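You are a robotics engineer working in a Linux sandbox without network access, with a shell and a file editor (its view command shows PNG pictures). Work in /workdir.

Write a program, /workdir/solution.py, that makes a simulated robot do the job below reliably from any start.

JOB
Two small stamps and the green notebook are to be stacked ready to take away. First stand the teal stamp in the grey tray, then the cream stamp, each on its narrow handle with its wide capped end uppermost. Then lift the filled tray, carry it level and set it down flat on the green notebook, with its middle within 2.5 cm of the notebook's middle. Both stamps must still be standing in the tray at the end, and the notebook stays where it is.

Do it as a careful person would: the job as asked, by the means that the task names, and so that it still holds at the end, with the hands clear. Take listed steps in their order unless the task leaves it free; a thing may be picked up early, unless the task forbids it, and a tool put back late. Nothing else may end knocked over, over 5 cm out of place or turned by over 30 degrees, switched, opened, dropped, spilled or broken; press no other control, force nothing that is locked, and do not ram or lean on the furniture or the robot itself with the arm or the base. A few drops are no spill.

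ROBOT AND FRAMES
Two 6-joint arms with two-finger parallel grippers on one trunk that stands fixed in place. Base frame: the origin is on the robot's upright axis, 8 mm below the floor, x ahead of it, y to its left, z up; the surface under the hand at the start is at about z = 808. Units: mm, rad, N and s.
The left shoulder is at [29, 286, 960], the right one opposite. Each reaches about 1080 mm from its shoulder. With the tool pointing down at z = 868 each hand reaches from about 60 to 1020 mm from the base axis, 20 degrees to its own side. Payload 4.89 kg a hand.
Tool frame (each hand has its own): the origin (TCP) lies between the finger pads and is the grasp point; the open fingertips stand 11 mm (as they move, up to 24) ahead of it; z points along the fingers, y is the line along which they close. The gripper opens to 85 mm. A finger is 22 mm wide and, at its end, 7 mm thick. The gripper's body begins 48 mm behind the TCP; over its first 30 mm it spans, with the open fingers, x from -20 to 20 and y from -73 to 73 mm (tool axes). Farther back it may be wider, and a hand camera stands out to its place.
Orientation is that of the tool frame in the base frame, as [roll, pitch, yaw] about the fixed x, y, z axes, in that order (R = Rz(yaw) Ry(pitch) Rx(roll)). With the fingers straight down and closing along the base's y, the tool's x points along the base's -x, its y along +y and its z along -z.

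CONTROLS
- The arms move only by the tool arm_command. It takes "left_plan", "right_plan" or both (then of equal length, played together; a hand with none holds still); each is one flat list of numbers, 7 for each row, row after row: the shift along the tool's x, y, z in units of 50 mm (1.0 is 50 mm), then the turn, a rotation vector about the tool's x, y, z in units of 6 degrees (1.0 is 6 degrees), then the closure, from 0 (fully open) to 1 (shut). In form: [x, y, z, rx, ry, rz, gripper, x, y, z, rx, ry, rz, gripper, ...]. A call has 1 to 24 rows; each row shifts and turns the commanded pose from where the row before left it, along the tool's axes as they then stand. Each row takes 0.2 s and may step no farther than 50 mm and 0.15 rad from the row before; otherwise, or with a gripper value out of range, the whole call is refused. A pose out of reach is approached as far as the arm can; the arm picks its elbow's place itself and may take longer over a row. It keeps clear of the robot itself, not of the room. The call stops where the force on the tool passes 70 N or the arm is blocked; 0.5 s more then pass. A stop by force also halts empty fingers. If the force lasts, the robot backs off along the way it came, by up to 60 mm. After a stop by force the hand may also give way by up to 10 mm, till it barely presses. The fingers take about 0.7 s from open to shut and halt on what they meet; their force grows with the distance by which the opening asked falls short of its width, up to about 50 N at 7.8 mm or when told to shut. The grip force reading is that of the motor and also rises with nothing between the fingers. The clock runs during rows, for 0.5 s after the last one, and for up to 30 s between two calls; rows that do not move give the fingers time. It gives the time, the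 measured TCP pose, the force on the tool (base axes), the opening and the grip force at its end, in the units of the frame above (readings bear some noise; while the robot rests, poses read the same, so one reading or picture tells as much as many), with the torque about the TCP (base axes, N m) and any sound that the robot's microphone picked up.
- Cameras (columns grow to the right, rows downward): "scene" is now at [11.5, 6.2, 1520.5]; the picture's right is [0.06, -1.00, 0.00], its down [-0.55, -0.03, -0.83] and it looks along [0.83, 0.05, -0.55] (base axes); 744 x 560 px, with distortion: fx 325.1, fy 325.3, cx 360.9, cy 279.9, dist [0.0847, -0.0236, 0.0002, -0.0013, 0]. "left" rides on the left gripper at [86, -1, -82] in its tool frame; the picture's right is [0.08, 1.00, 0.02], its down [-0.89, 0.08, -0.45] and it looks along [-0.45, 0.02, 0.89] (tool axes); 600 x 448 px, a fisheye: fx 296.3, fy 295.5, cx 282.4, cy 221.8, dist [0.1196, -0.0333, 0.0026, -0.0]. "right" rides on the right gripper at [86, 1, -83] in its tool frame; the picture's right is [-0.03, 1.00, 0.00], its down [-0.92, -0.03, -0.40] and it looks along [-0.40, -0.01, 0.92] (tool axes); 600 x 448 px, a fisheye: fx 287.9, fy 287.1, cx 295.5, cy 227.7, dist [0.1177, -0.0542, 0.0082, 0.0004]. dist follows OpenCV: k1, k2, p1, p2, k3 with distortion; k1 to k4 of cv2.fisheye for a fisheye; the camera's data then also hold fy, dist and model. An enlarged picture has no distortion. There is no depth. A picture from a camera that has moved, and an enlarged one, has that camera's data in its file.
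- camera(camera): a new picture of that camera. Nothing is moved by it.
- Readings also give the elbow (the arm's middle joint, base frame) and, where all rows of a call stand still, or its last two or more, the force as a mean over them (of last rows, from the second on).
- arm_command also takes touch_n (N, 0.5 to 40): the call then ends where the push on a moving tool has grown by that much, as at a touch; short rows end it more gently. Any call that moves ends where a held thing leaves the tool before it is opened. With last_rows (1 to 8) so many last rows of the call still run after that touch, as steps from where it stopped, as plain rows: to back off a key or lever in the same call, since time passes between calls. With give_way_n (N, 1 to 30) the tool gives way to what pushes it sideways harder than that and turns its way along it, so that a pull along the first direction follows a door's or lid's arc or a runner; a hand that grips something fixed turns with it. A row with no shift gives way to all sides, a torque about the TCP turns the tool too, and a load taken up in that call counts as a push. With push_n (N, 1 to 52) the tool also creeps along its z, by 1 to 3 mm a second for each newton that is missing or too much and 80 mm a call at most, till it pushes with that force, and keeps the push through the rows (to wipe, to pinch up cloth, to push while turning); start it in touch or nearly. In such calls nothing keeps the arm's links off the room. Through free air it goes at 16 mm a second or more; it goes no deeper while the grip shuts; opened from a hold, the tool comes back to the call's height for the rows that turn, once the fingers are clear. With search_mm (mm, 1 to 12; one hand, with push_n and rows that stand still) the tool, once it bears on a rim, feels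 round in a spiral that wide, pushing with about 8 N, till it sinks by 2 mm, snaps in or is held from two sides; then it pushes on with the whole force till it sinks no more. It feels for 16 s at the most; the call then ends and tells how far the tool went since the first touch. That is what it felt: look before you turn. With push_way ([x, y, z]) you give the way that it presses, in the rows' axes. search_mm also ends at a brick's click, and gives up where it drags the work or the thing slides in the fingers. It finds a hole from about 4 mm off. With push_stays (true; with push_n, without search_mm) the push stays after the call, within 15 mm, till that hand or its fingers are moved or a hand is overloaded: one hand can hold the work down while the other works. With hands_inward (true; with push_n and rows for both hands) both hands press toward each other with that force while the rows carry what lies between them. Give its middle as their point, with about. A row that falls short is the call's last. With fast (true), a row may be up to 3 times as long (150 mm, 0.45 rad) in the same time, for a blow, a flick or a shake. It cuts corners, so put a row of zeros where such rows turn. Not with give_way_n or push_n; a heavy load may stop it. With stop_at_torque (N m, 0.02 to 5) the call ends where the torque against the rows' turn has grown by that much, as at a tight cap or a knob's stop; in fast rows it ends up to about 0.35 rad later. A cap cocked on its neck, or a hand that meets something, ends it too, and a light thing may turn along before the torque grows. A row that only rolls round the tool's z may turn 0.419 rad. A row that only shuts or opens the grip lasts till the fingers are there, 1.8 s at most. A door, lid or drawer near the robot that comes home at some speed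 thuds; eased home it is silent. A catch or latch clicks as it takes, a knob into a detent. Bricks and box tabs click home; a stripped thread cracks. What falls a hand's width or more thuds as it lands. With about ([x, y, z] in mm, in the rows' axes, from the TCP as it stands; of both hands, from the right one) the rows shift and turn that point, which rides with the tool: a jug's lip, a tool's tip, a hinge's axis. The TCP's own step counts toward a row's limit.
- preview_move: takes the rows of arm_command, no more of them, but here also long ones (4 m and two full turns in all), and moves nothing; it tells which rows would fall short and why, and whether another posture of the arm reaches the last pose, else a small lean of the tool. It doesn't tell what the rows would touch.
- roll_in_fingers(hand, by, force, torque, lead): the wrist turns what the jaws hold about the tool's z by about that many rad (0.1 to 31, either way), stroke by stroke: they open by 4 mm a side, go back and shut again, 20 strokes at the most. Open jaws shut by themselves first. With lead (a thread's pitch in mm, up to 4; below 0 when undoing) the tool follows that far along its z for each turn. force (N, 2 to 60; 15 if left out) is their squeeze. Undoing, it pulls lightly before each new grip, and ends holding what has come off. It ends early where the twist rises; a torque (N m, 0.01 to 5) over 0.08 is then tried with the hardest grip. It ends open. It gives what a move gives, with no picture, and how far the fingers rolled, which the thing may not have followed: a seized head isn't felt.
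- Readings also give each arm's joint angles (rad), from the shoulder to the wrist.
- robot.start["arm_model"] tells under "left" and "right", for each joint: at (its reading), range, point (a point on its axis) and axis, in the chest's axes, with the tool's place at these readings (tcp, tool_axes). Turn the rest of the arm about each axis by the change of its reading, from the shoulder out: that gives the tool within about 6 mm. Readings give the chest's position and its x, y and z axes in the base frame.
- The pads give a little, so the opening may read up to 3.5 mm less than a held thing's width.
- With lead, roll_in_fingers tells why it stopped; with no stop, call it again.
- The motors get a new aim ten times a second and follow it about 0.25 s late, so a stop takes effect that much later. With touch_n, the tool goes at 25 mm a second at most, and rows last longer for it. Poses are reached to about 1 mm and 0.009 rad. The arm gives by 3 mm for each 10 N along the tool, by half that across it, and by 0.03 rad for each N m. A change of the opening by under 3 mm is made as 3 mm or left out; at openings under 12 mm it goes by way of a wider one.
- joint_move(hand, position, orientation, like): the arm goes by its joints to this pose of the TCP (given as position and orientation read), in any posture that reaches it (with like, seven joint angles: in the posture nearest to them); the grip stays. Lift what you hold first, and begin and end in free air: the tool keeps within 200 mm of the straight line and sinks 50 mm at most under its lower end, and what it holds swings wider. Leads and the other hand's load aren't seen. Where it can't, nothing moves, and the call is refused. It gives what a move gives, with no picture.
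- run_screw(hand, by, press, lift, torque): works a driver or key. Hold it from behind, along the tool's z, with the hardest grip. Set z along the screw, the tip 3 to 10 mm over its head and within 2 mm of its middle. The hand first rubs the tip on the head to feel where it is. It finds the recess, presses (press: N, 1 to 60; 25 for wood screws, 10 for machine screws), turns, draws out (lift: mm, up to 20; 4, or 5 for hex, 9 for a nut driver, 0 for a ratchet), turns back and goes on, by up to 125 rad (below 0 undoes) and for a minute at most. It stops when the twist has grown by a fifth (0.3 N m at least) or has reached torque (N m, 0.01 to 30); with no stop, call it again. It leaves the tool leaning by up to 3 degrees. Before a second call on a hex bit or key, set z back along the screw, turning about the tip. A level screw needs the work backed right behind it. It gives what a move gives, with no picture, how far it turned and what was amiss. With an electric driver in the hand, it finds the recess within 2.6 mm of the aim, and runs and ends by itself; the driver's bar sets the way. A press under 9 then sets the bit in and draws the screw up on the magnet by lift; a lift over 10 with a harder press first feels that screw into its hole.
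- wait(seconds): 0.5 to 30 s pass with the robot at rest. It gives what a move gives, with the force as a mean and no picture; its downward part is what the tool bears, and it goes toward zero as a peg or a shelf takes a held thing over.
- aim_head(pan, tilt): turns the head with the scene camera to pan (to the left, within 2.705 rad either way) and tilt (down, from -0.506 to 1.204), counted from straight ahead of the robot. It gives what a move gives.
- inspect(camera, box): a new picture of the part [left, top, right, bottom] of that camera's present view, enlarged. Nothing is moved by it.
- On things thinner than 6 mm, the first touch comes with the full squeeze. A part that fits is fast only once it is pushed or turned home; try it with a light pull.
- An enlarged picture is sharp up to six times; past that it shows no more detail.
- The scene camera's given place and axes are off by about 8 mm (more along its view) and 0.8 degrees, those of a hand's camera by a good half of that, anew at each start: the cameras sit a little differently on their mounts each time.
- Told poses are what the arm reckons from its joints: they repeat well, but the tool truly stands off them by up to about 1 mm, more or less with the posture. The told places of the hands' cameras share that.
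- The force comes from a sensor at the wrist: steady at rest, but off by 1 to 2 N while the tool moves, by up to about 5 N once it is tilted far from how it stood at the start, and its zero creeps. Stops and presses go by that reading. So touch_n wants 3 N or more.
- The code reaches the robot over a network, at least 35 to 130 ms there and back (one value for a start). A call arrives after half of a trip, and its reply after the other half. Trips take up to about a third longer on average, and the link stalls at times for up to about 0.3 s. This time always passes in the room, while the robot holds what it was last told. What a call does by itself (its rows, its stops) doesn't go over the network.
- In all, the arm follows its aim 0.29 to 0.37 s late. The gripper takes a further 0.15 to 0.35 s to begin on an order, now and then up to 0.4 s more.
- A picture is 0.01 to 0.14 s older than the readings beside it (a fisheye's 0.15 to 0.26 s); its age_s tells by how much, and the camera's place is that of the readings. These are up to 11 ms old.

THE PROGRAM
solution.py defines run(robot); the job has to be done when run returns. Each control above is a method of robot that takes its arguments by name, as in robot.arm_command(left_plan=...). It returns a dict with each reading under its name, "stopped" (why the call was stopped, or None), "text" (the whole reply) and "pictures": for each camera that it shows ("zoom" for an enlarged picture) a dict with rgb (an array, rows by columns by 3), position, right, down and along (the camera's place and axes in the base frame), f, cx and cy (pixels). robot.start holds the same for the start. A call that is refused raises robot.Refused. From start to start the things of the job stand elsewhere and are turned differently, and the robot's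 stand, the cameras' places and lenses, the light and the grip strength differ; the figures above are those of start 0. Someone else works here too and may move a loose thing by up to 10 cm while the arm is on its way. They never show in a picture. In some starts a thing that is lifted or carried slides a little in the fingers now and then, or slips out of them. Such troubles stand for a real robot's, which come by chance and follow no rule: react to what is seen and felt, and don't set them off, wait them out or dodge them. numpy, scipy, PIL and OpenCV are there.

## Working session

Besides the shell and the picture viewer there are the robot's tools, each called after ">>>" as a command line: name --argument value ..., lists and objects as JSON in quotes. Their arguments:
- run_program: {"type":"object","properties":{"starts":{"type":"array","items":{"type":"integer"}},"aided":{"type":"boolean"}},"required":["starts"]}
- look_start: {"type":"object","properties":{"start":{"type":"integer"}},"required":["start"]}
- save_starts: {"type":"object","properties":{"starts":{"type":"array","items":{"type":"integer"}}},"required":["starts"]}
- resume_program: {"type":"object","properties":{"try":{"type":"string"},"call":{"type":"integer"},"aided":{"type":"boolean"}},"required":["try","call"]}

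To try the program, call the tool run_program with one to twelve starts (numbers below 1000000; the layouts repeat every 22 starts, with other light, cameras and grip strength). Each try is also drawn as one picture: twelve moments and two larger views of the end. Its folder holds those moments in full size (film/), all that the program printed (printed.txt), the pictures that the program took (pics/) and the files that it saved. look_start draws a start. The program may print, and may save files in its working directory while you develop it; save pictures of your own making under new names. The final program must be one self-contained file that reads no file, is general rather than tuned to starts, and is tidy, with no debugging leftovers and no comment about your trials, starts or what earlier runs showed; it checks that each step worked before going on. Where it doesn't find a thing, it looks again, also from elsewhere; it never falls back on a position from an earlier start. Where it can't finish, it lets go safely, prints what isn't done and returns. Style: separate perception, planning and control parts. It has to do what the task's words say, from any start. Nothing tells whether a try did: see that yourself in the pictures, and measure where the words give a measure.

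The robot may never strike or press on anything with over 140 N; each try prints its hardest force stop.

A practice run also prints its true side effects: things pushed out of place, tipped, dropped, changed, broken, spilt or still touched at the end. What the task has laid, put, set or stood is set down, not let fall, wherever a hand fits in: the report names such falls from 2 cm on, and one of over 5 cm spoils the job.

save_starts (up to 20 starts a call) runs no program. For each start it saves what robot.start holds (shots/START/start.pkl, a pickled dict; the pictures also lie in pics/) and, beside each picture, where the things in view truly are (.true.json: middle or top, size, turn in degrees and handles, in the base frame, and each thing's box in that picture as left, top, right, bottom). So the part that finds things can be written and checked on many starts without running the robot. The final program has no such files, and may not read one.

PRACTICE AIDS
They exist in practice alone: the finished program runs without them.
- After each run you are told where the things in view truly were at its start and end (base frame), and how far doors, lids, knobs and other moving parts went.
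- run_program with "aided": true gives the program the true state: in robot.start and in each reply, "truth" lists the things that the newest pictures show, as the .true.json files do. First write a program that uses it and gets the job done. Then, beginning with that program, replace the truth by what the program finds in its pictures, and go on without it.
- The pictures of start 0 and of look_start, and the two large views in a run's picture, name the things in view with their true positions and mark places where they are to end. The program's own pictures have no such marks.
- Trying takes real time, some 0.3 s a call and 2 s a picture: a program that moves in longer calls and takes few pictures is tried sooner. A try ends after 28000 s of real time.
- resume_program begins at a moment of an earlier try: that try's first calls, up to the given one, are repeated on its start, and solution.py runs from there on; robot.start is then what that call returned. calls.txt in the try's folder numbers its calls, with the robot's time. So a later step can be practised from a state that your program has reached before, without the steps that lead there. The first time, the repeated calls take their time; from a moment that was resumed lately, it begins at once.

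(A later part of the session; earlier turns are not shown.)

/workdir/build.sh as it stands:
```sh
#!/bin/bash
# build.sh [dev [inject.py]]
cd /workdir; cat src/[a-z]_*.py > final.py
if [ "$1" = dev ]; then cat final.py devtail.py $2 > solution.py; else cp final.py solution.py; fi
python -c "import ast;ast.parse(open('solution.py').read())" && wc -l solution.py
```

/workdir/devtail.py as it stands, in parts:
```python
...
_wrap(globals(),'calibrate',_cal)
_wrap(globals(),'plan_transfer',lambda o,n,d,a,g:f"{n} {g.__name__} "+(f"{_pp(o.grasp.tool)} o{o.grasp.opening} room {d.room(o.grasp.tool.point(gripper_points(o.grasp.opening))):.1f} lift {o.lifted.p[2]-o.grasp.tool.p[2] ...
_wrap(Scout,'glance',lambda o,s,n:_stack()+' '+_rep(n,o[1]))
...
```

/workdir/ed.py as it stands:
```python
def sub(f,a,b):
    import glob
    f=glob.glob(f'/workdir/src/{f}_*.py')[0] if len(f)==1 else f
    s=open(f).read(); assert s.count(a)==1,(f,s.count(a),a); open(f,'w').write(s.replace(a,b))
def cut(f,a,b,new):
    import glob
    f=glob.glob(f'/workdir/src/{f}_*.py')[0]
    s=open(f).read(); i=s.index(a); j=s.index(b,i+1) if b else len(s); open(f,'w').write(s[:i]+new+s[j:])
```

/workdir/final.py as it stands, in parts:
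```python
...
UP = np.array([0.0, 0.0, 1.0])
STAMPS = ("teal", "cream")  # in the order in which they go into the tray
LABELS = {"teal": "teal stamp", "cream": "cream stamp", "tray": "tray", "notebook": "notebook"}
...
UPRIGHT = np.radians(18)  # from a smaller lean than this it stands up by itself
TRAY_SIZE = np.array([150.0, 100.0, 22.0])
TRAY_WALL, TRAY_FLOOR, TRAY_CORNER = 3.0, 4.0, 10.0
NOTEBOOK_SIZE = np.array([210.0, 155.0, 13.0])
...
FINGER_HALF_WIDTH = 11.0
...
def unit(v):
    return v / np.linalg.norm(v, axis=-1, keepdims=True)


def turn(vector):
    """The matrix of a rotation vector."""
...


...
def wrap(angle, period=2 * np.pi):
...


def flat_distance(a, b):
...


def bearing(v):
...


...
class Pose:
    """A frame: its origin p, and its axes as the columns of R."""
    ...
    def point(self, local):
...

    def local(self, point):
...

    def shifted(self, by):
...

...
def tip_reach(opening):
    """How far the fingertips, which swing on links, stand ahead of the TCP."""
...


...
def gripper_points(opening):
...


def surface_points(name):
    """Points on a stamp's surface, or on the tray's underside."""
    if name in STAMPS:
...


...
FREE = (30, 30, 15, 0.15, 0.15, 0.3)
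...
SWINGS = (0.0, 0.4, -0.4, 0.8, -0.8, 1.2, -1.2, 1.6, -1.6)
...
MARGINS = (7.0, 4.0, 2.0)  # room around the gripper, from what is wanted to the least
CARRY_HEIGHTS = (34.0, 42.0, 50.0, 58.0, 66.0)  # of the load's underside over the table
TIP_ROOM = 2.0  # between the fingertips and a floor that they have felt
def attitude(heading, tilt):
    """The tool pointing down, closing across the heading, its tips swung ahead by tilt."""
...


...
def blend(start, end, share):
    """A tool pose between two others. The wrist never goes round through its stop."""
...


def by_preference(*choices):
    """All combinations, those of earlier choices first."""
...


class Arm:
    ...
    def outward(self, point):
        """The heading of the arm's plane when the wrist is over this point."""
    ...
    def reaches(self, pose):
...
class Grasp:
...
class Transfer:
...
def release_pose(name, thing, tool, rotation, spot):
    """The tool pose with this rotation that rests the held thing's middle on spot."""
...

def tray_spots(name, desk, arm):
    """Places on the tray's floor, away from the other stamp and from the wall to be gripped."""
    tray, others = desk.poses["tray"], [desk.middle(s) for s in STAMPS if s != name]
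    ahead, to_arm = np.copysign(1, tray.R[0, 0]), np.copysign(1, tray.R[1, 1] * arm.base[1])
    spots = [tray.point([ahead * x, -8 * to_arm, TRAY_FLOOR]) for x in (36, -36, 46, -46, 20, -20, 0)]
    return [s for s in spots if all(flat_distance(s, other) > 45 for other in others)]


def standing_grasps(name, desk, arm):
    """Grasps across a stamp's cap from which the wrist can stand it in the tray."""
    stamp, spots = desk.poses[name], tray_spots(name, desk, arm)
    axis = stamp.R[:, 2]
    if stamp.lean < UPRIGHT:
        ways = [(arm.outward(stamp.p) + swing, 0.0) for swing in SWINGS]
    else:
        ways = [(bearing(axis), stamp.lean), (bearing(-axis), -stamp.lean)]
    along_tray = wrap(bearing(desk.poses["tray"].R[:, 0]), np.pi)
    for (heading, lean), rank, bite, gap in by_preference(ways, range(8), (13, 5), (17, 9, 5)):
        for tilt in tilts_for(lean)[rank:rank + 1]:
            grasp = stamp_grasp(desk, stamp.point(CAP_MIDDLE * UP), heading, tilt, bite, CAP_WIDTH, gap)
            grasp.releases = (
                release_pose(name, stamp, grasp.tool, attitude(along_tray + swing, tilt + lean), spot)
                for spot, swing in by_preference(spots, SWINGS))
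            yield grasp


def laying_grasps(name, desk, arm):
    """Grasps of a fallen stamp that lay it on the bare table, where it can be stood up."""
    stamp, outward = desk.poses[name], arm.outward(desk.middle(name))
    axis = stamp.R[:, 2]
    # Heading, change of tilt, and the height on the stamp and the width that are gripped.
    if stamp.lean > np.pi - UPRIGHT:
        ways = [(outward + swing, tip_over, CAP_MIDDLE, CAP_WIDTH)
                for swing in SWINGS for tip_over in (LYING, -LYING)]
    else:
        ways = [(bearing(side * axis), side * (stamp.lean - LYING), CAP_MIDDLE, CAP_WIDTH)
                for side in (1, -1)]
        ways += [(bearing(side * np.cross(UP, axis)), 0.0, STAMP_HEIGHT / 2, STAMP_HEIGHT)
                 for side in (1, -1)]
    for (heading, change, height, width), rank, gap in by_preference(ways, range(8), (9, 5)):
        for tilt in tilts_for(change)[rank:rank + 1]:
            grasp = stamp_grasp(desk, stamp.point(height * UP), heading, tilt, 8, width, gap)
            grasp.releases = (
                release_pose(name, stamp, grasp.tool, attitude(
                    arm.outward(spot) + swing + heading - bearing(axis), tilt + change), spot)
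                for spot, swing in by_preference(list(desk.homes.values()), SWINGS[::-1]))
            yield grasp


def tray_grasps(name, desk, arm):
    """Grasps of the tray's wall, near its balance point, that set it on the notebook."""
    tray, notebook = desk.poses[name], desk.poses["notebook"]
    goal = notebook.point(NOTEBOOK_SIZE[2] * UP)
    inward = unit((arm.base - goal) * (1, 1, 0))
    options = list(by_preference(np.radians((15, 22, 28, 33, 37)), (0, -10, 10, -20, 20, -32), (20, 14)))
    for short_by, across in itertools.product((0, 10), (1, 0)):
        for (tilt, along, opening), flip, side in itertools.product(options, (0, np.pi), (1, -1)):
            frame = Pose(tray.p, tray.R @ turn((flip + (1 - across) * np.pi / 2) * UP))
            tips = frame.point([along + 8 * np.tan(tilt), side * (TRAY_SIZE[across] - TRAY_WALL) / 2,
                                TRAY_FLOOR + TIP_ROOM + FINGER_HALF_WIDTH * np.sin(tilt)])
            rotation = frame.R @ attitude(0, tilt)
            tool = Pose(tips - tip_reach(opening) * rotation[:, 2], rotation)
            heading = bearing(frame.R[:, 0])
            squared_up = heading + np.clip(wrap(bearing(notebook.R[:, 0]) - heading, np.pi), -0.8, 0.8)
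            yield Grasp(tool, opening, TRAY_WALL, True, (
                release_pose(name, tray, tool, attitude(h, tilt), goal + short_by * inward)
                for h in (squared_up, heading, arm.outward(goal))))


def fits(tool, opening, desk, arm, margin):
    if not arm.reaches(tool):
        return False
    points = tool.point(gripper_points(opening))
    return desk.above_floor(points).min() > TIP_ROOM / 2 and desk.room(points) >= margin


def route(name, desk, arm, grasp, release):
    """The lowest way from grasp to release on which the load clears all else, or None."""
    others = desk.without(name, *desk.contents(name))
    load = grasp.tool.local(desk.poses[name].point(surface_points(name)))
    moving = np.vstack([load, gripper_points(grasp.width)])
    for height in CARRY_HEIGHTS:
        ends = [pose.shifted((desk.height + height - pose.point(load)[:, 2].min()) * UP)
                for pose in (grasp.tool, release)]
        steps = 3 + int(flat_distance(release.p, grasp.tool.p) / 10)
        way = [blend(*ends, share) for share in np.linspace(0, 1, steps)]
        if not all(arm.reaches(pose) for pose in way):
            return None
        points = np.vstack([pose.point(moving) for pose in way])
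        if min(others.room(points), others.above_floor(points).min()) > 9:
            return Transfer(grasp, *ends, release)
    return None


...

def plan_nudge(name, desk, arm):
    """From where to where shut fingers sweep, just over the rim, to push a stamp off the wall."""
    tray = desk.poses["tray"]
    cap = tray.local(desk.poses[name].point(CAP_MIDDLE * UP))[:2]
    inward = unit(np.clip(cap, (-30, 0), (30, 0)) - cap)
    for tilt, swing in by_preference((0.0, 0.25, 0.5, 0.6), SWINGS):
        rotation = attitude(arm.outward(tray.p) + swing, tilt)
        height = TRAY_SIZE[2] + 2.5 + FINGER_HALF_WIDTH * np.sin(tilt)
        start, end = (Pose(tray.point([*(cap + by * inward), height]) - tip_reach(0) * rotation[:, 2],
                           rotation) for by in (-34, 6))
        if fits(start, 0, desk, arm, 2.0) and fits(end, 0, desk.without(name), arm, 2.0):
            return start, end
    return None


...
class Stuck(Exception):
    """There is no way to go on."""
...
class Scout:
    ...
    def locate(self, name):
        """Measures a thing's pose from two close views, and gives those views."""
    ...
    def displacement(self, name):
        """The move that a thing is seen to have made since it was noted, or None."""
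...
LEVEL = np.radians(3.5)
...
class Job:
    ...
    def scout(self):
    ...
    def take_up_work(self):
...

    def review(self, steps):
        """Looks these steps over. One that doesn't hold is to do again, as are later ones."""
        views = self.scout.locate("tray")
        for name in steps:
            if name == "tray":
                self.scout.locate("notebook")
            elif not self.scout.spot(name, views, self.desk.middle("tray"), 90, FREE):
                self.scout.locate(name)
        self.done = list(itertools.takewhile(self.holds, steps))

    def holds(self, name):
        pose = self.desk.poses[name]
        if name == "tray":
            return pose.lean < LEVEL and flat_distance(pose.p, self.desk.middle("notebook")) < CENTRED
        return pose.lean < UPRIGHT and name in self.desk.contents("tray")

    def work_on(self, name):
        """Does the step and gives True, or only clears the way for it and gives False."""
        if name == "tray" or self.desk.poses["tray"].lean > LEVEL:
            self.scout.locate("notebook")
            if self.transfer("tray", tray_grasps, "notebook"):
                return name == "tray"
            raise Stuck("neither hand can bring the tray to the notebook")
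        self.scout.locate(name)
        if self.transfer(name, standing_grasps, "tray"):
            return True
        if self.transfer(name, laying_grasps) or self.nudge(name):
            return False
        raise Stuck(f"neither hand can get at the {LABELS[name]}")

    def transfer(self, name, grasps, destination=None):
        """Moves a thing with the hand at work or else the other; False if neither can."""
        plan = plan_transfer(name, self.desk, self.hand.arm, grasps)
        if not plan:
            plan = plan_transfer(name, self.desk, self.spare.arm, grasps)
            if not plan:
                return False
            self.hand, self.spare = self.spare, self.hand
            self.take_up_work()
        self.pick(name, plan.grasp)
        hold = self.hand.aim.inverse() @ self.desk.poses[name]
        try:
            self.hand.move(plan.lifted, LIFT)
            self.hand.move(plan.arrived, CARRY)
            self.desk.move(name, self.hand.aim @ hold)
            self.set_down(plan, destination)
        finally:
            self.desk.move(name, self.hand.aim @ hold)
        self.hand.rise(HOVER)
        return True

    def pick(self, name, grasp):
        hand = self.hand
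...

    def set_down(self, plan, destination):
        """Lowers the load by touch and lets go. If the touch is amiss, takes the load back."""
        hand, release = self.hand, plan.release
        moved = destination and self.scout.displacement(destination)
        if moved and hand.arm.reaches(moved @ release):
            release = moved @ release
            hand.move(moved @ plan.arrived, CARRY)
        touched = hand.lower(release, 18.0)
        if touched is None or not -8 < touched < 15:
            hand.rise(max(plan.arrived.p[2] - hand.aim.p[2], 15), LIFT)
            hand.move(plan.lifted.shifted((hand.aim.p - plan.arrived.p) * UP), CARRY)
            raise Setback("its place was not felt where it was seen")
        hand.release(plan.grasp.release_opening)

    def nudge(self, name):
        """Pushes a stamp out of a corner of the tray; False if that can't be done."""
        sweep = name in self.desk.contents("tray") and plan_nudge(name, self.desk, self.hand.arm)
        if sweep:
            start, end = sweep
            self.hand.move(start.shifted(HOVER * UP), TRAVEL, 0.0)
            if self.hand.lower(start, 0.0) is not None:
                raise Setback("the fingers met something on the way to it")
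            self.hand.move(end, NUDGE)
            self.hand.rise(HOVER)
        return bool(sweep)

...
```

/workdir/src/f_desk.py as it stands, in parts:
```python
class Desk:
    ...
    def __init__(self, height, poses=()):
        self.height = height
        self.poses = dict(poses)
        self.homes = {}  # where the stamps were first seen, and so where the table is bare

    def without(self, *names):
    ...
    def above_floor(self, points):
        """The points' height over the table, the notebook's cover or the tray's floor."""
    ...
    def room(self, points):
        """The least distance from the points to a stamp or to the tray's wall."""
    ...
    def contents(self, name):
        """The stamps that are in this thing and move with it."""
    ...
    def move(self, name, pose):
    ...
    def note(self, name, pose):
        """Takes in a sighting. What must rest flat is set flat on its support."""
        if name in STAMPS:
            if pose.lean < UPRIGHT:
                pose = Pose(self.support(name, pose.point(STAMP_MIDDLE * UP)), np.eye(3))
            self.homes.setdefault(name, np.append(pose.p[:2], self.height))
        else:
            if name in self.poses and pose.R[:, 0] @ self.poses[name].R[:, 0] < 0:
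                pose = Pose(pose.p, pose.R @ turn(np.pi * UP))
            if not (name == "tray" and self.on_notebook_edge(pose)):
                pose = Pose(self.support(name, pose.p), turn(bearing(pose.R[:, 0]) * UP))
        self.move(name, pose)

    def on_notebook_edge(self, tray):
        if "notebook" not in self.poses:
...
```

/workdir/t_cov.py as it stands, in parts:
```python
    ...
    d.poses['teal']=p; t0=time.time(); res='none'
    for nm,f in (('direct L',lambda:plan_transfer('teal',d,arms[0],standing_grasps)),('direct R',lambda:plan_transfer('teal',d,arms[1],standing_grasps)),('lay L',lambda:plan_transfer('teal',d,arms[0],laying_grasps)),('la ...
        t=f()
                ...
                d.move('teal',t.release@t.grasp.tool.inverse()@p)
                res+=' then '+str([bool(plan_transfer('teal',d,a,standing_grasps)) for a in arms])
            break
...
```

```bash
cd /workdir && python - <<'E'
from ed import *
sub('f','''        self.homes = {}  # where the stamps were first seen, and so where the table is bare
''','''        self.homes = {}  # where the things were first seen, and so where there is room for them
''')
sub('f','''            self.homes.setdefault(name, np.append(pose.p[:2], self.height))
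''','')
sub('f','''        self.move(name, pose)

    def on_note''','''        self.homes.setdefault(name, np.append(pose.p[:2], self.height))
        self.move(name, pose)

    def on_note''')
sub('g','(34.0, 42.0, 50.0, 58.0, 66.0)','(34.0, 42.0, 50.0, 62.0, 80.0)')
cut('g','def tray_spots(','def standing_grasps','''def spots_on(goal, name, desk, arm):
    """Points of the tray's floor, the notebook or the table to rest a thing on, the best first."""
    if goal == "table":
        return [desk.homes[name]] + [desk.homes[s] for s in STAMPS if name not in (s, "tray")]
    pose = desk.poses[goal]
    if goal == "notebook":
        middle = pose.point(NOTEBOOK_SIZE[2] * UP)
        return [middle, middle + 8 * unit((arm.base - middle) * (1, 1, 0))]
    # In the tray: away from the other stamp, and from the wall that is to be gripped.
    ahead, to_arm = np.copysign(1, pose.R[0, 0]), np.copysign(1, pose.R[1, 1] * arm.base[1])
    spots = [pose.point([ahead * x, -8 * to_arm, TRAY_FLOOR]) for x in (36, -36, 46, -46, 20, -20, 0)]
    others = [desk.middle(s) for s in STAMPS if s != name]
    return [spot for spot in spots if all(flat_distance(spot, other) > 45 for other in others)]


''')
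sub('g','''def standing_grasps(name, desk, arm):
    """Grasps across a stamp's cap from which the wrist can stand it in the tray."""
    stamp, spots = desk.poses[name], tray_spots(name, desk, arm)
''','''def standing_grasps(name, desk, arm, spots):
    """Grasps across a stamp's cap from which the wrist can stand it on its handle."""
    stamp = desk.poses[name]
''')
sub('g','''def laying_grasps(name, desk, arm):
    """Grasps of a fallen stamp that lay it on the bare table, where it can be stood up."""''','''def laying_grasps(name, desk, arm, spots):
    """Grasps of a fallen stamp that lay it across the arm, from where it can be stood up."""''')
sub('g','''    # Heading, change of tilt,''','''    if stamp.lean < UPRIGHT:
        return
    # Heading, change of tilt,''')
sub('g','list(desk.homes.values()), SWINGS','spots, SWINGS')
cut('g','def tray_grasps(','def fits(','''def tray_grasps(name, desk, arm, spots):
    """Grasps of the tray's wall near its balance point; of a long wall, if that will do."""
    tray, notebook_yaw = desk.poses[name], bearing(desk.poses["notebook"].R[:, 0])
    ways = list(by_preference(np.radians((15, 22, 28, 33, 37)), (0, -10, 10, -20, 20, -32), (20, 14)))
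    for (quarter, across), spot in itertools.product(((0, TRAY_SIZE[1]), (1, TRAY_SIZE[0])), spots):
        for (tilt, along, opening), flip, side in itertools.product(ways, (0, 2), (1, -1)):
            frame = Pose(tray.p, tray.R @ turn((quarter + flip) * np.pi / 2 * UP))
            tips = frame.point([along + 8 * np.tan(tilt), side * (across - TRAY_WALL) / 2,
                                TRAY_FLOOR + TIP_ROOM + FINGER_HALF_WIDTH * np.sin(tilt)])
            rotation = frame.R @ attitude(0, tilt)
            tool = Pose(tips - tip_reach(opening) * rotation[:, 2], rotation)
            heading = bearing(frame.R[:, 0])
            squared_up = heading + np.clip(wrap(notebook_yaw - heading, np.pi), -0.8, 0.8)
            yield Grasp(tool, opening, TRAY_WALL, True, (
                release_pose(name, tray, tool, attitude(end_heading, tilt), spot)
                for end_heading in (squared_up, heading, arm.outward(spot))))


''')
cut('g','def route(','def plan_nudge','''def route(load, others, arm, grasp, release):
    """The lowest way from grasp to release on which the load clears the other things, or None."""
    moving = np.vstack([load, gripper_points(grasp.width)[::3]])
    steps = 4 + int(flat_distance(release.p, grasp.tool.p) / 10)
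    for height in CARRY_HEIGHTS:
        ends = [pose.shifted((others.height + height - pose.point(load)[:, 2].min()) * UP)
                for pose in (grasp.tool, release)]
        way = [blend(*ends, share) for share in np.linspace(0, 1, steps)]
        if not all(arm.reaches(pose) for pose in way):
            return None
        points = np.vstack([pose.point(moving) for pose in way])
        if min(others.room(points), others.above_floor(points).min()) > 9:
            return Transfer(grasp, *ends, release)
    return None


def plan_transfer(name, desk, arm, grasps, goal):
    """The first of these grasps that brings the thing to its goal with good room, or None."""
    others = desk.without(name, *desk.contents(name))
    for margin in MARGINS:
        for grasp in grasps(name, desk, arm, spots_on(goal, name, desk, arm)):
            if not fits(grasp.tool, grasp.opening, desk, arm, margin):
                continue
            load = grasp.tool.local(desk.poses[name].point(surface_points(name)))
            for release in grasp.releases:
                if (fits(release, grasp.release_opening, others, arm, margin)
                        and others.room(release.point(load)) >= margin):
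                    transfer = route(load, others, arm, grasp, release)
                    if transfer:
                        return transfer
    return None


''')
cut('i','    def review(','    def holds(','''    def review(self, steps):
        """Looks these steps over. One that doesn't hold is to do again, as are later ones."""
        views = self.scout.locate("tray")
        for name in self.desk.contents("tray"):
            if not self.scout.spot(name, views, self.desk.middle("tray"), 90, FREE):
                self.scout.locate(name)
        if "tray" in steps:
            self.scout.locate("notebook")
        self.done = list(itertools.takewhile(self.holds, steps))

''')
cut('i','    def work_on(','        self.pick(name, plan.grasp)','''    def work_on(self, name):
        """Does the step and gives True, or only clears the way for it and gives False."""
        if name == "tray":
            self.scout.locate("notebook")
            if self.transfer("tray", tray_grasps, "notebook"):
                return True
            raise Stuck("neither hand can bring the tray to the notebook")
        if self.desk.poses["tray"].lean > LEVEL and self.transfer("tray", tray_grasps, "table"):
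            return False
        self.scout.locate(name)
        fallen = [stamp for stamp in self.desk.contents("tray") if not self.holds(stamp)]
        if fallen in ([], [name]) and self.transfer(name, standing_grasps, "tray"):
            return True
        if self.clear_the_way(name, fallen):
            return False
        raise Stuck(f"neither hand can stand the {LABELS[name]} in the tray")

    def clear_the_way(self, name, fallen):
        """Makes one move toward freeing a stamp that can't be stood up from where it lies."""
        for stamp in dict.fromkeys(fallen + self.desk.contents("tray") if fallen else [name]):
            if any(self.transfer(stamp, grasps, "table") for grasps in (standing_grasps, laying_grasps)):
                return True
        carried_off = flat_distance(self.desk.middle("tray"), self.desk.homes["tray"]) > 120
        return ((carried_off and self.transfer("tray", tray_grasps, "table"))
                or any(self.nudge(stamp) for stamp in fallen))

    def transfer(self, name, grasps, goal):
        """Moves a thing with the hand at work or else the other; False if neither can."""
        plan = plan_transfer(name, self.desk, self.hand.arm, grasps, goal)
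        if not plan:
            plan = plan_transfer(name, self.desk, self.spare.arm, grasps, goal)
            if not plan:
                return False
            self.hand, self.spare = self.spare, self.hand
            self.take_up_work()
''')
sub('i','self.set_down(plan, destination)','self.set_down(plan, goal)')
sub('i','def set_down(self, plan, destination)','def set_down(self, plan, goal)')
sub('i','destination and self.scout.displacement(destination)','goal != "table" and self.scout.displacement(goal)')
sub('i','name in self.desk.contents("tray") and plan_nudge','plan_nudge')
sub('devtail.py','lambda o,n,d,a,g:f"{n} {g.__name__} "','lambda o,n,d,a,g,goal:f"{n} {g.__name__} {goal} {a.base[1]:.0f} "')
sub('t_cov.py',"""(('direct L',lambda:plan_transfer('teal',d,arms[0],standing_grasps)),('direct R',lambda:plan_transfer('teal',d,arms[1],standing_grasps)),('lay L',lambda:plan_transfer('teal',d,arms[0],laying_grasps)),('lay R',lambda:plan_transfer('teal',d,arms[1],laying_grasps)),('nudge',lambda:plan_nudge('teal',d,arms[0]))):""","""[(f'{g.__name__[:5]} {goal} {k}',lambda g=g,goal=goal,k=k:plan_transfer('teal',d,arms[k],g,goal)) for g,goal in((standing_grasps,'tray'),(standing_grasps,'table'),(laying_grasps,'table')) for k in(0,1)]+[('x',lambda:(d.move('cream',Pose(d.homes['cream'],np.eye(3))),d.move('tray',Pose(d.homes['tray'],tr.R)))[0])]+[(f'cleared {g.__name__[:2]} {k}',lambda g=g,k=k:plan_transfer('teal',d,arms[k],g,'table')) for g in(standing_grasps,laying_grasps) for k in(0,1)]+[('nudge',lambda:plan_nudge('teal',d,arms[0]))]:""")
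sub('t_cov.py',"a,standing_grasps))","a,standing_grasps,'tray'))")
E
./build.sh dev; export OMP_NUM_THREADS=1 OPENBLAS_NUM_THREADS=1; timeout 120 python t_cov.py 150
```

```text
1309 solution.py
122 nb layin table 0 then [True, False] 3.9 [18.  7. 16.] 69.0 [-44.  -7.   4.]
('nb', 'cleared la 0') 1
('nb', 'cleared st 0') 7
('nb', 'layin table 0 then [True, False]') 7
('nb', 'layin table 0 then [True, True]') 4
('nb', 'layin table 1 then [False, True]') 2
('nb', 'nudge') 24
('nb', 'stand table 0') 3
('nb', 'stand tray 0') 2
('start', 'cleared la 0') 1
('start', 'cleared st 0') 6
('start', 'cleared st 1') 2
('start', 'layin table 0 then [False, False]') 1
('start', 'layin table 0 then [True, False]') 10
('start', 'layin table 0 then [True, True]') 13
('start', 'nudge') 39
('start', 'stand tray 0') 27
('start', 'stand tray 1') 1
3.869748592376709
```

```bash
cd /workdir && ls && cat build.sh && wc -l src/*.py && cat src/a_geometry.py src/b_view.py src/c_colour.py
```

```text
aided1.py
build.sh
collect.py
colstat.py
dev.py
devtail.py
ed.py
final.py
inj.py
inj1.py
mont.py
my
pics
replay.py
runs
shots
solution.py
src
start0
summ.py
t_cal.py
t_col.py
t_cov.py
t_find.py
t_plan.py
t_re.py
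t_tray.py
t_tray2.py
#!/bin/bash
# build.sh [dev [inject.py]]
cd /workdir; cat src/[a-z]_*.py > final.py
if [ "$1" = dev ]; then cat final.py devtail.py $2 > solution.py; else cp final.py solution.py; fi
python -c "import ast;ast.parse(open('solution.py').read())" && wc -l solution.py
  160 src/a_geometry.py
   56 src/b_view.py
   52 src/c_colour.py
   75 src/d_calib.py
  150 src/e_find.py
   82 src/f_desk.py
  267 src/g_plan.py
  235 src/h_control.py
  167 src/i_job.py
 1244 total
"""Stand two stamps in the tray, then set the tray on the notebook.

The file has five parts: geometry, perception, planning, control and the job.
Lengths are in mm and angles in rad, in the base frame unless said otherwise.
"""
import contextlib
import copy
import functools
import itertools
from dataclasses import dataclass

import cv2
import numpy as np
from scipy.optimize import least_squares
from scipy.spatial.transform import Rotation

# ======================================================================
# Geometry: poses, and the shapes of the things and of the gripper
# ======================================================================

UP = np.array([0.0, 0.0, 1.0])

STAMPS = ("teal", "cream")  # in the order in which they go into the tray
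LABELS = {"teal": "teal stamp", "cream": "cream stamp", "tray": "tray", "notebook": "notebook"}
# Foot, neck, body and cap, as (radius, bottom, top) along the stamp's axis.
STAMP_PROFILE = ((8.7, 0.0, 3.5), (6.6, 3.5, 19.5), (11.8, 19.5, 25.0), (13.0, 25.0, 35.3))
STAMP_HEIGHT = STAMP_PROFILE[-1][2]
STAMP_MIDDLE = 23.0  # middle of its bulk, from the foot
CAP_MIDDLE = 30.0
CAP_WIDTH = 26.0
LYING = np.radians(80)  # its lean when it lies on its side
UPRIGHT = np.radians(18)  # from a smaller lean than this it stands up by itself
TRAY_SIZE = np.array([150.0, 100.0, 22.0])
TRAY_WALL, TRAY_FLOOR, TRAY_CORNER = 3.0, 4.0, 10.0
NOTEBOOK_SIZE = np.array([210.0, 155.0, 13.0])
SPIRAL_WIDTH = 6.0  # the strip along the notebook's spine that isn't green

FULL_OPENING = 85.0
FINGER_HALF_WIDTH = 11.0
# The gripper's body and its camera, as boxes (two opposite corners) in the tool frame.
BODY_BOXES = (((-22, -73, -78), (22, 73, -48)), ((-44, -44, -160), (44, 44, -78)),
              ((44, -18, -102), (104, 18, -66)))


def unit(v):
    return v / np.linalg.norm(v, axis=-1, keepdims=True)


def turn(vector):
    """The matrix of a rotation vector."""
    return Rotation.from_rotvec(vector).as_matrix()


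def rotation_vector(matrix):
    return Rotation.from_matrix(matrix).as_rotvec()


def wrap(angle, period=2 * np.pi):
    return (angle + period / 2) % period - period / 2


def flat_distance(a, b):
    return float(np.linalg.norm((a - b)[:2]))


def bearing(v):
    return float(np.arctan2(v[1], v[0]))


@dataclass
class Pose:
    """A frame: its origin p, and its axes as the columns of R."""
    p: np.ndarray
    R: np.ndarray

    def __matmul__(self, other):
        return Pose(self.point(other.p), self.R @ other.R)

    def inverse(self):
        return Pose(-self.R.T @ self.p, self.R.T)

    def point(self, local):
        return np.asarray(local) @ self.R.T + self.p

    def local(self, point):
        return (point - self.p) @ self.R

    def shifted(self, by):
        return Pose(self.p + by, self.R)

    def turned(self, vector, pivot):
        rotation = turn(vector)
        return Pose(pivot + rotation @ (self.p - pivot), rotation @ self.R)

    @property
    def lean(self):
        """The angle between its z axis and the vertical."""
        return float(np.arccos(np.clip(self.R[2, 2], -1, 1)))


def prism(outline, bottom, top):
    return np.vstack([np.column_stack([outline, np.full(len(outline), z)]) for z in (bottom, top)])


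def rounded_rectangle(length, width, radius):
    angles = (np.arange(24) + 0.5) * np.pi / 12
    ring = np.column_stack([np.cos(angles), np.sin(angles)])
    return radius * ring + np.sign(ring) * [length / 2 - radius, width / 2 - radius]


# A shape is a list of convex parts. Its frame lies in the middle of its underside.
STAMP_SHAPE = [prism(rounded_rectangle(2 * r, 2 * r, r), a, b) for r, a, b in STAMP_PROFILE]
SHAPES = {
    "teal": STAMP_SHAPE,
    "cream": STAMP_SHAPE,
    "tray": [np.vstack([
        prism(rounded_rectangle(*(TRAY_SIZE[:2] - 7), TRAY_CORNER), 0.0, TRAY_FLOOR),
        prism(rounded_rectangle(*TRAY_SIZE[:2], TRAY_CORNER), 15.0, TRAY_SIZE[2])])],
    "notebook": [prism(rounded_rectangle(NOTEBOOK_SIZE[0], NOTEBOOK_SIZE[1] - SPIRAL_WIDTH, 4.0),
                       NOTEBOOK_SIZE[2] / 2, NOTEBOOK_SIZE[2])],
}


def tip_reach(opening):
    """How far the fingertips, which swing on links, stand ahead of the TCP."""
    return float(np.sqrt(57.5 ** 2 - (opening / 2 - 5.7) ** 2) - 33.2)


def finger_boxes(opening):
    """The fingers and their links, as boxes in the tool frame."""
    tip, face = tip_reach(opening), opening / 2
    # From and to behind the tip, thickness outward from the pad, half width.
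    finger = ((0, 14, 8, FINGER_HALF_WIDTH), (14, 36, 14, FINGER_HALF_WIDTH),
              (36, 44, 26, 14), (44, 58, 35, 19), (58, tip + 48, 46, 20))
    return tuple(((-half, side * face, tip - back), (half, side * (face + thick), tip - front))
                 for front, back, thick, half in finger for side in (-1, 1))


def box_points(box, spacing):
    """A grid of points on the faces of a box."""
    box = np.array(box, float)
    ticks = [np.linspace(a, b, int(np.ceil(abs(b - a) / spacing)) + 1) for a, b in box.T]
    grid = np.stack(np.meshgrid(*ticks), -1).reshape(-1, 3)
    return grid[(np.isclose(grid, box[0]) | np.isclose(grid, box[1])).any(1)]


@functools.lru_cache(maxsize=None)
def gripper_points(opening):
    return np.vstack([box_points(box, 4.0) for box in finger_boxes(opening)]
                     + [box_points(box, 9.0) for box in BODY_BOXES])


def surface_points(name):
    """Points on a stamp's surface, or on the tray's underside."""
    if name in STAMPS:
        return np.vstack(STAMP_SHAPE)
    corner = TRAY_SIZE * (0.5, 0.5, 0.0)
    return box_points((-corner, corner), 12.0)


# ======================================================================
# Perception: pictures, colours, calibration, finding and fitting things
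# ======================================================================

def disc(radius):
    return cv2.getStructuringElement(cv2.MORPH_ELLIPSE, (2 * radius + 1, 2 * radius + 1))


class View:
    """A picture from a hand's fisheye camera, with the camera's pose and lens."""

    def __init__(self, picture):
        self.lens = picture
        self.rgb = np.asarray(picture["rgb"], np.float32)
        axes = np.column_stack([picture[k] for k in ("right", "down", "along")])
        self.eye = Pose(np.array(picture["position"], float), turn(rotation_vector(axes)))
        beyond_lens = np.uint8(cv2.blur(self.rgb.max(2), (5, 5)) < 4)
        self.hidden = cv2.dilate(beyond_lens, disc(12)) > 0
        self.likeness, self.evidence = {}, {}

    def remounted(self, error):
        """The same picture, with the camera moved by a pose in its own frame."""
        view = copy.copy(self)
        view.eye = self.eye @ error
        return view

    def behind(self, parts, margin):
        """The same picture, less what these convex parts hide and a margin in pixels."""
        mask = np.zeros(self.hidden.shape, np.uint8)
        for part in parts:
            cv2.fillConvexPoly(mask, cv2.convexHull(np.int32(self.project(part))), 1)
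        view = copy.copy(self)
        view.hidden = self.hidden | (cv2.dilate(mask, disc(margin)) > 0)
        return view

    def project(self, points):
        x, y, z = np.moveaxis(self.eye.local(points), -1, 0)
        off_axis = np.hypot(x, y) + 1e-9
        angle = np.minimum(np.arctan2(off_axis, z), 1.35)
        scale = angle * np.polyval([*self.lens["dist"][::-1], 1], angle ** 2) / off_axis
        return np.stack([self.lens["cx"] + self.lens["f"] * x * scale,
                         self.lens["cy"] + self.lens["fy"] * y * scale], -1)

    def sample(self, image, points):
        """The image's values at a 2-D array of points; NaN where they aren't seen."""
        image = np.where(self.hidden, np.nan, image).astype(np.float32)
        return cv2.remap(image, self.project(points).astype(np.float32), None, cv2.INTER_LINEAR,
                         borderMode=cv2.BORDER_CONSTANT, borderValue=np.nan)


def level_grid(centre, half, step):
    """A horizontal grid of points, indexed by x and then y."""
    xs, ys = (np.arange(-h, h + step / 2, step) for h in np.broadcast_to(half, 2))
    return centre + np.stack(np.meshgrid(xs, ys, [0.0], indexing="ij"), -1)[:, :, 0]


def chroma(rgb):
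    """Shares of red, green and blue, which shading leaves nearly unchanged."""
    rgb = np.asarray(rgb, np.float32)
    return rgb / rgb.sum(-1, keepdims=True)


def chroma_image(view):
    return chroma(cv2.GaussianBlur(view.rgb, (0, 0), 0.8) + 1)


class Palette:
    """The colours of the things as one camera shows them in the present light."""

    def __init__(self, view, area):
        """Learns the wood from the desk in this area, and the white from paper and tray."""
        image = chroma_image(view)
        shares = np.stack([view.sample(image[..., i], area) for i in range(3)], -1)
        light = view.sample(view.rgb.min(2), area)
        shares, light = shares[np.isfinite(light)], light[np.isfinite(light)]
        wood = np.median(shares, axis=0)
        white = np.median(shares[light >= np.percentile(light, 95)], axis=0)
        cream, teal, deep_teal, green = (chroma(white * tint) for tint in (
            (1.07, 1.0, 0.80), (0.66, 1.0, 1.0), (0.30, 1.0, 0.98), (0.53, 1.0, 0.52)))
        self.colours = {
            "wood": [wood, chroma(wood ** 1.4 / white ** 0.4)],
            "tray": [white, 0.93 * white + 0.07 * teal],
            "notebook": [green, 0.8 * green + 0.2 * white],
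            "teal": [teal, deep_teal, (teal + deep_teal) / 2],
            "cream": [cream, 0.85 * cream + 0.15 * wood, 0.65 * cream + 0.35 * wood],
        }

    def paint(self, view):
        """Gives the view two maps (0 to 1) for each thing.

        Likeness takes in the thing's shaded sides and serves to trace its outline.
        Evidence is stricter and serves to tell it from other things.
        """
        image = chroma_image(view)
        gaps = {name: np.min([np.linalg.norm(image - c, axis=2) for c in colours], axis=0)
                for name, colours in self.colours.items()}
        for name, own in gaps.items():
            other = np.min([gap for key, gap in gaps.items() if key != name], axis=0)
            likeness = np.clip(0.5 + 3.5 * (other / (own + other + 1e-6) - 0.5), 0, 1)
            # Pixels where two colours meet can look like a third; opening removes them.
            view.likeness[name] = cv2.morphologyEx(likeness, cv2.MORPH_OPEN, np.ones((5, 5)))
        light = cv2.blur(view.rgb.sum(2), (3, 3))
        lit = np.clip((light / np.median(light[~view.hidden]) - 0.6) / 0.3, 0, 1)
        pure = np.clip((0.06 - np.linalg.norm(image - self.colours["cream"][0], axis=2)) / 0.025, 0, 1)
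        view.evidence = dict(view.likeness, cream=view.likeness["cream"] * lit * pure)
        return view
```

```bash
cd /workdir && cat src/d_calib.py src/e_find.py
```

```text
def grain_map(view, grid):
    """The wood's fine texture as seen from straight above; NaN off the bare wood."""
    grey = view.sample(np.log(view.rgb.sum(2) + 30), grid)
    bare = cv2.medianBlur(np.uint8(view.sample(view.likeness["wood"], grid) > 0.5), 7)
    bare = (cv2.erode(bare, np.ones((7, 7))) > 0) & np.isfinite(grey)
    grey, weight = np.where(bare, grey, 0), bare.astype(np.float32)
    fine, coarse = (cv2.GaussianBlur(grey, (0, 0), s) / (cv2.GaussianBlur(weight, (0, 0), s) + 1e-6)
                    for s in (1.2, 5.0))
    return np.where(bare, fine - coarse, np.nan).astype(np.float32)


def grain_matches(first, second, search, half=20):
    """Patches of one map found in another, as (index, shift, weight matrix)."""
    padded = np.pad(np.nan_to_num(second), search)
    for i, j in itertools.product(*(range(half, n - half, 24) for n in first.shape)):
        window = np.s_[i - half:i + half + 1, j - half:j + half + 1]
        if np.isnan(first[window] + second[window]).mean() > 0.1:
            continue
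        area = padded[i - half:i + half + 2 * search + 1, j - half:j + half + 2 * search + 1]
        score = cv2.matchTemplate(area, np.nan_to_num(first[window]), cv2.TM_CCOEFF_NORMED)
        a, b = np.unravel_index(score.argmax(), score.shape)
        if score[a, b] < 0.7 or min(a, b) == 0 or max(a, b) == 2 * search:
            continue
        s = score[a - 1:a + 2, b - 1:b + 2].astype(float)
        slope = np.array([s[2, 1] - s[0, 1], s[1, 2] - s[1, 0]]) / 2
        mixed = (s[0, 2] + s[2, 0] - s[0, 0] - s[2, 2]) / 4
        sharpness = np.array([[2 * s[1, 1] - s[0, 1] - s[2, 1], mixed],
                              [mixed, 2 * s[1, 1] - s[1, 0] - s[1, 2]]])
        if np.linalg.eigvalsh(sharpness)[0] > 0.005:
            shift = np.array([a, b]) - search + np.linalg.solve(sharpness, slope)
            yield (i, j), shift, np.linalg.cholesky(sharpness / np.trace(sharpness)).T


def calibrate(views, centre):
    """The hand camera's mounting error and the table's height, or None.

    They are those at which the wood's grain falls on the same spots in all views.
    """
    def mount(x):
        return Pose(x[:3], turn(np.radians(x[3:6])))

    def hits(view, rays, x):
        eye = view.eye @ mount(x)
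        rays = rays @ eye.R.T
        return (eye.p + rays * (x[6] - eye.p[2]) / rays[:, 2:])[:, :2]

    def misses(x):
        return np.vstack([np.einsum("nij,nj->ni", weights, hits(a, rays_a, x) - hits(b, rays_b, x))
                          for a, rays_a, b, rays_b, weights in pairs])

    def residuals(x):
        return np.concatenate([misses(x).ravel(), x[:3] / 8, x[3:6]])

    x = np.array([0, 0, 0, 0, 0, 0, centre[2]], float)
    for search in (36, 6):
        grid = level_grid(np.append(centre[:2], x[6]), (200, 260), 1.0)
        moved = [view.remounted(mount(x)) for view in views]
        maps = [grain_map(view, grid) for view in moved]
        pairs = []
        for a, b in itertools.combinations(range(len(views)), 2):
            found = list(grain_matches(maps[a], maps[b], search))
            if found:
                here = np.array([grid[index] for index, _, _ in found])
                there = here + [np.append(shift, 0) for _, shift, _ in found]
                pairs.append((views[a], moved[a].eye.local(here), views[b],
                              moved[b].eye.local(there), np.array([w for _, _, w in found])))
        if len(pairs) < len(views):
            return None
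        for loss, scale in (("soft_l1", 1.0), ("cauchy", 0.7)):
            x = least_squares(residuals, x, loss=loss, f_scale=scale).x
    if (np.linalg.norm(misses(x), axis=1) < 1.5).sum() < 60:
        return None
    return mount(x), float(x[6])


# How far a fit may leave its first guess: along x, y, z and about x, y, z.
FLAT = (30, 30, 0.5, 1e-3, 1e-3, 0.3)
FLAT_ANY_HEIGHT = (30, 30, 8, 1e-3, 1e-3, 0.3)
FREE = (30, 30, 15, 0.15, 0.15, 0.3)
MIN_SCORE = 0.55


@dataclass
class Sighting:
    pose: Pose
    score: float  # how well the outline parts the thing's colour from the rest, up to 1
    seen: float  # the share of the outline that is in view

    @property
    def good(self):
        return self.score > MIN_SCORE and self.seen > 0.35


def length_of(shape):
    return np.ptp(np.vstack(shape), axis=0).max()


def outline(shape, pose, eye, count=90):
    """Points along the shape's silhouette as seen from eye, and their outward normals."""
    parts = [pose.point(part) for part in shape]
    ahead = unit(unit(np.vstack(parts) - eye).mean(0))
    across = np.linalg.svd(ahead[None])[2][1:]

    def flat(points):
        return (points - eye) @ across.T / np.maximum((points - eye) @ ahead, 1.0)[:, None]

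    rings = [part[cv2.convexHull(np.float32(1000 * flat(part)), returnPoints=False)[:, 0]]
             for part in parts]
    spacing = np.pi * length_of(shape) / count
    points, normals = [], []
    for ring in rings:
        edges = np.roll(ring, -1, 0) - ring
        ends = np.cumsum(np.linalg.norm(edges, axis=1))
        along = np.arange(spacing / 2, ends[-1], spacing)
        k = np.searchsorted(ends, along)
        p = ring[k] + edges[k] + unit(edges[k]) * (along - ends[k])[:, None]
        n = unit(np.cross(edges[k], p - eye))
        n *= np.sign(np.sum(n * (p - ring.mean(0)), 1, keepdims=True))
        free = np.ones(len(p), bool)
        for other in (flat(r) for r in rings if r is not ring):
            side, to_point = np.roll(other, -1, 0) - other, flat(p)[:, None] - other
            cross = side[:, 0] * to_point[..., 1] - side[:, 1] * to_point[..., 0]
            free &= ~((cross > 0).all(1) | (cross < 0).all(1))
        points.append(p[free])
        normals.append(n[free])
    return np.vstack(points), np.vstack(normals)


def profiles(name, pose, view, offsets):
    """The thing's likeness along lines across its outline."""
    points, normals = outline(SHAPES[name], pose, view.eye.p)
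    lines = points[:, None] + np.asarray(offsets)[:, None] * normals[:, None]
    return points, normals, view.sample(view.likeness[name], lines)


def rate(name, pose, views):
    steps = []
    for view in views:
        pixel = np.linalg.norm(pose.p - view.eye.p) / view.lens["f"]
        gap = max(1.5, 2.5 * pixel, 0.025 * length_of(SHAPES[name]))
        values = profiles(name, pose, view, (-gap, gap))[2]
        steps.append(values[:, 0] - values[:, 1])
    steps = np.concatenate(steps)
    seen = np.isfinite(steps)
    return Sighting(pose, float(steps[seen].mean()) if seen.any() else 0.0, float(seen.mean()))


def fit(name, pose, views, freedom, ranges=(16, 12, 8, 5, 4, 3)):
    """Moves the thing's shape until its outline lies on the edges of its colour."""
    middle = np.vstack(SHAPES[name]).mean(0)
    # The seventh unknown widens the outline all round, for blur and for the thing's size.
    prior = np.diag(1 / np.square([*freedom, 0.7]))
    total = np.zeros(7)
    for reach in ranges:
        pivot, offsets = pose.point(middle), np.linspace(-reach, reach, 33)
        places = (offsets[4:] + offsets[:-4]) / 2
        rows, misses, weights = [], [], []
        for view in views:
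            points, normals, values = profiles(name, pose, view, offsets + total[6])
            drops = np.clip(np.nan_to_num(values[:, :-4] - values[:, 4:]), 0, 1)
            best = (drops * (1 - 0.5 * np.abs(places) / reach)).argmax(1)
            drops *= np.abs(np.arange(len(places)) - best[:, None]) <= 4
            misses.append(drops @ places / (drops.sum(1) + 1e-6))
            weights.append(drops.max(1) ** 2)
            rows.append(np.column_stack([normals, np.cross(points - pivot, normals),
                                         np.ones(len(points))]))
        rows, misses, weights = np.vstack(rows), np.concatenate(misses), np.concatenate(weights)
        step = np.zeros(7)
        for tolerance in (reach, reach / 3, reach / 6):
            trust = 0.3 * weights / (1 + ((misses - rows @ step) / tolerance) ** 2)
            step = np.linalg.solve(rows.T * trust @ rows + prior,
                                   rows.T @ (trust * misses) - prior @ total)
        total += step
        pose = pose.turned(step[3:6], pivot).shifted(step[:3])
    return rate(name, pose, views)


def candidates(name, views, centre, half, step=3.0):
    """Places (and yaws) around centre where a patch has the thing's colour and size."""
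    height = {"tray": TRAY_SIZE[2], "notebook": NOTEBOOK_SIZE[2]}.get(name, CAP_MIDDLE)
    length, width = {"tray": TRAY_SIZE[:2], "notebook": NOTEBOOK_SIZE[:2]}.get(name, (20.0, 20.0))
    margin, band = (10, 9) if name in STAMPS else (6, 15)
    radius = step * np.ceil((np.hypot(length, width) / 2 + 1.5 * (margin + band)) / step)
    grid = level_grid(centre + height * UP, np.add(half, length / 2), step)
    maps = np.array([2 * view.sample(view.evidence[name], grid) - 1 for view in views])
    signed = np.float32(np.nansum(maps, 0) / np.maximum(np.isfinite(maps).sum(0), 1))
    yaws = [0.0] if name in STAMPS else np.radians(np.arange(-90, 90, 7.5))
    scores = []
    for yaw in yaws:
        local = np.abs(level_grid(np.zeros(3), radius, step) @ turn(yaw * UP))
        beyond = np.maximum(local[..., 0] - length / 2, local[..., 1] - width / 2)
        inside, around = beyond < 0, (beyond > margin) & (beyond <= margin + band)
        kernel = (inside / inside.sum() - around / around.sum()) / 2
        scores.append(cv2.filter2D(signed, -1, kernel, borderType=cv2.BORDER_CONSTANT))
    score, which = np.max(scores, 0), np.argmax(scores, 0)
    least = max(0.3, 0.65 * score.max())
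    for _ in range(3):
        index = np.unravel_index(score.argmax(), score.shape)
        if score[index] < least:
            return
        yield Pose(grid[index] - height * UP, turn(yaws[which[index]] * UP))
        score[np.linalg.norm(grid - grid[index], axis=2) < width / 2 + 25] = 0


def stamp_guesses(place):
    """A stamp at this place: on its handle, on its cap, and lying in every direction."""
    yield place
    yield place.turned(np.array([np.pi, 0, 0]), place.p + STAMP_HEIGHT / 2 * UP)
    sunk = place.shifted((CAP_WIDTH / 2 - STAMP_MIDDLE) * UP)
    for yaw in np.radians(np.arange(0, 360, 30)):
        yield sunk.turned(turn(yaw * UP) @ [LYING, 0, 0], sunk.p + STAMP_MIDDLE * UP)


def find(name, views, centre, half, freedom=FLAT):
    """The best sighting of the thing around centre, a point of what it rests on, or None."""
    sightings = []
    for place in candidates(name, views, centre, half):
        guesses = stamp_guesses(place) if name in STAMPS else [place]
        rough = [fit(name, guess, views, np.minimum(freedom, FLAT_ANY_HEIGHT), (20, 12, 8, 5))
                 for guess in guesses]
        for first in sorted(rough, key=lambda s: -s.score)[:3]:
            sightings.append(fit(name, first.pose, views, freedom, (10, 7, 5, 4, 3)))
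    return max((s for s in sightings if s.good), key=lambda s: s.score, default=None)
```

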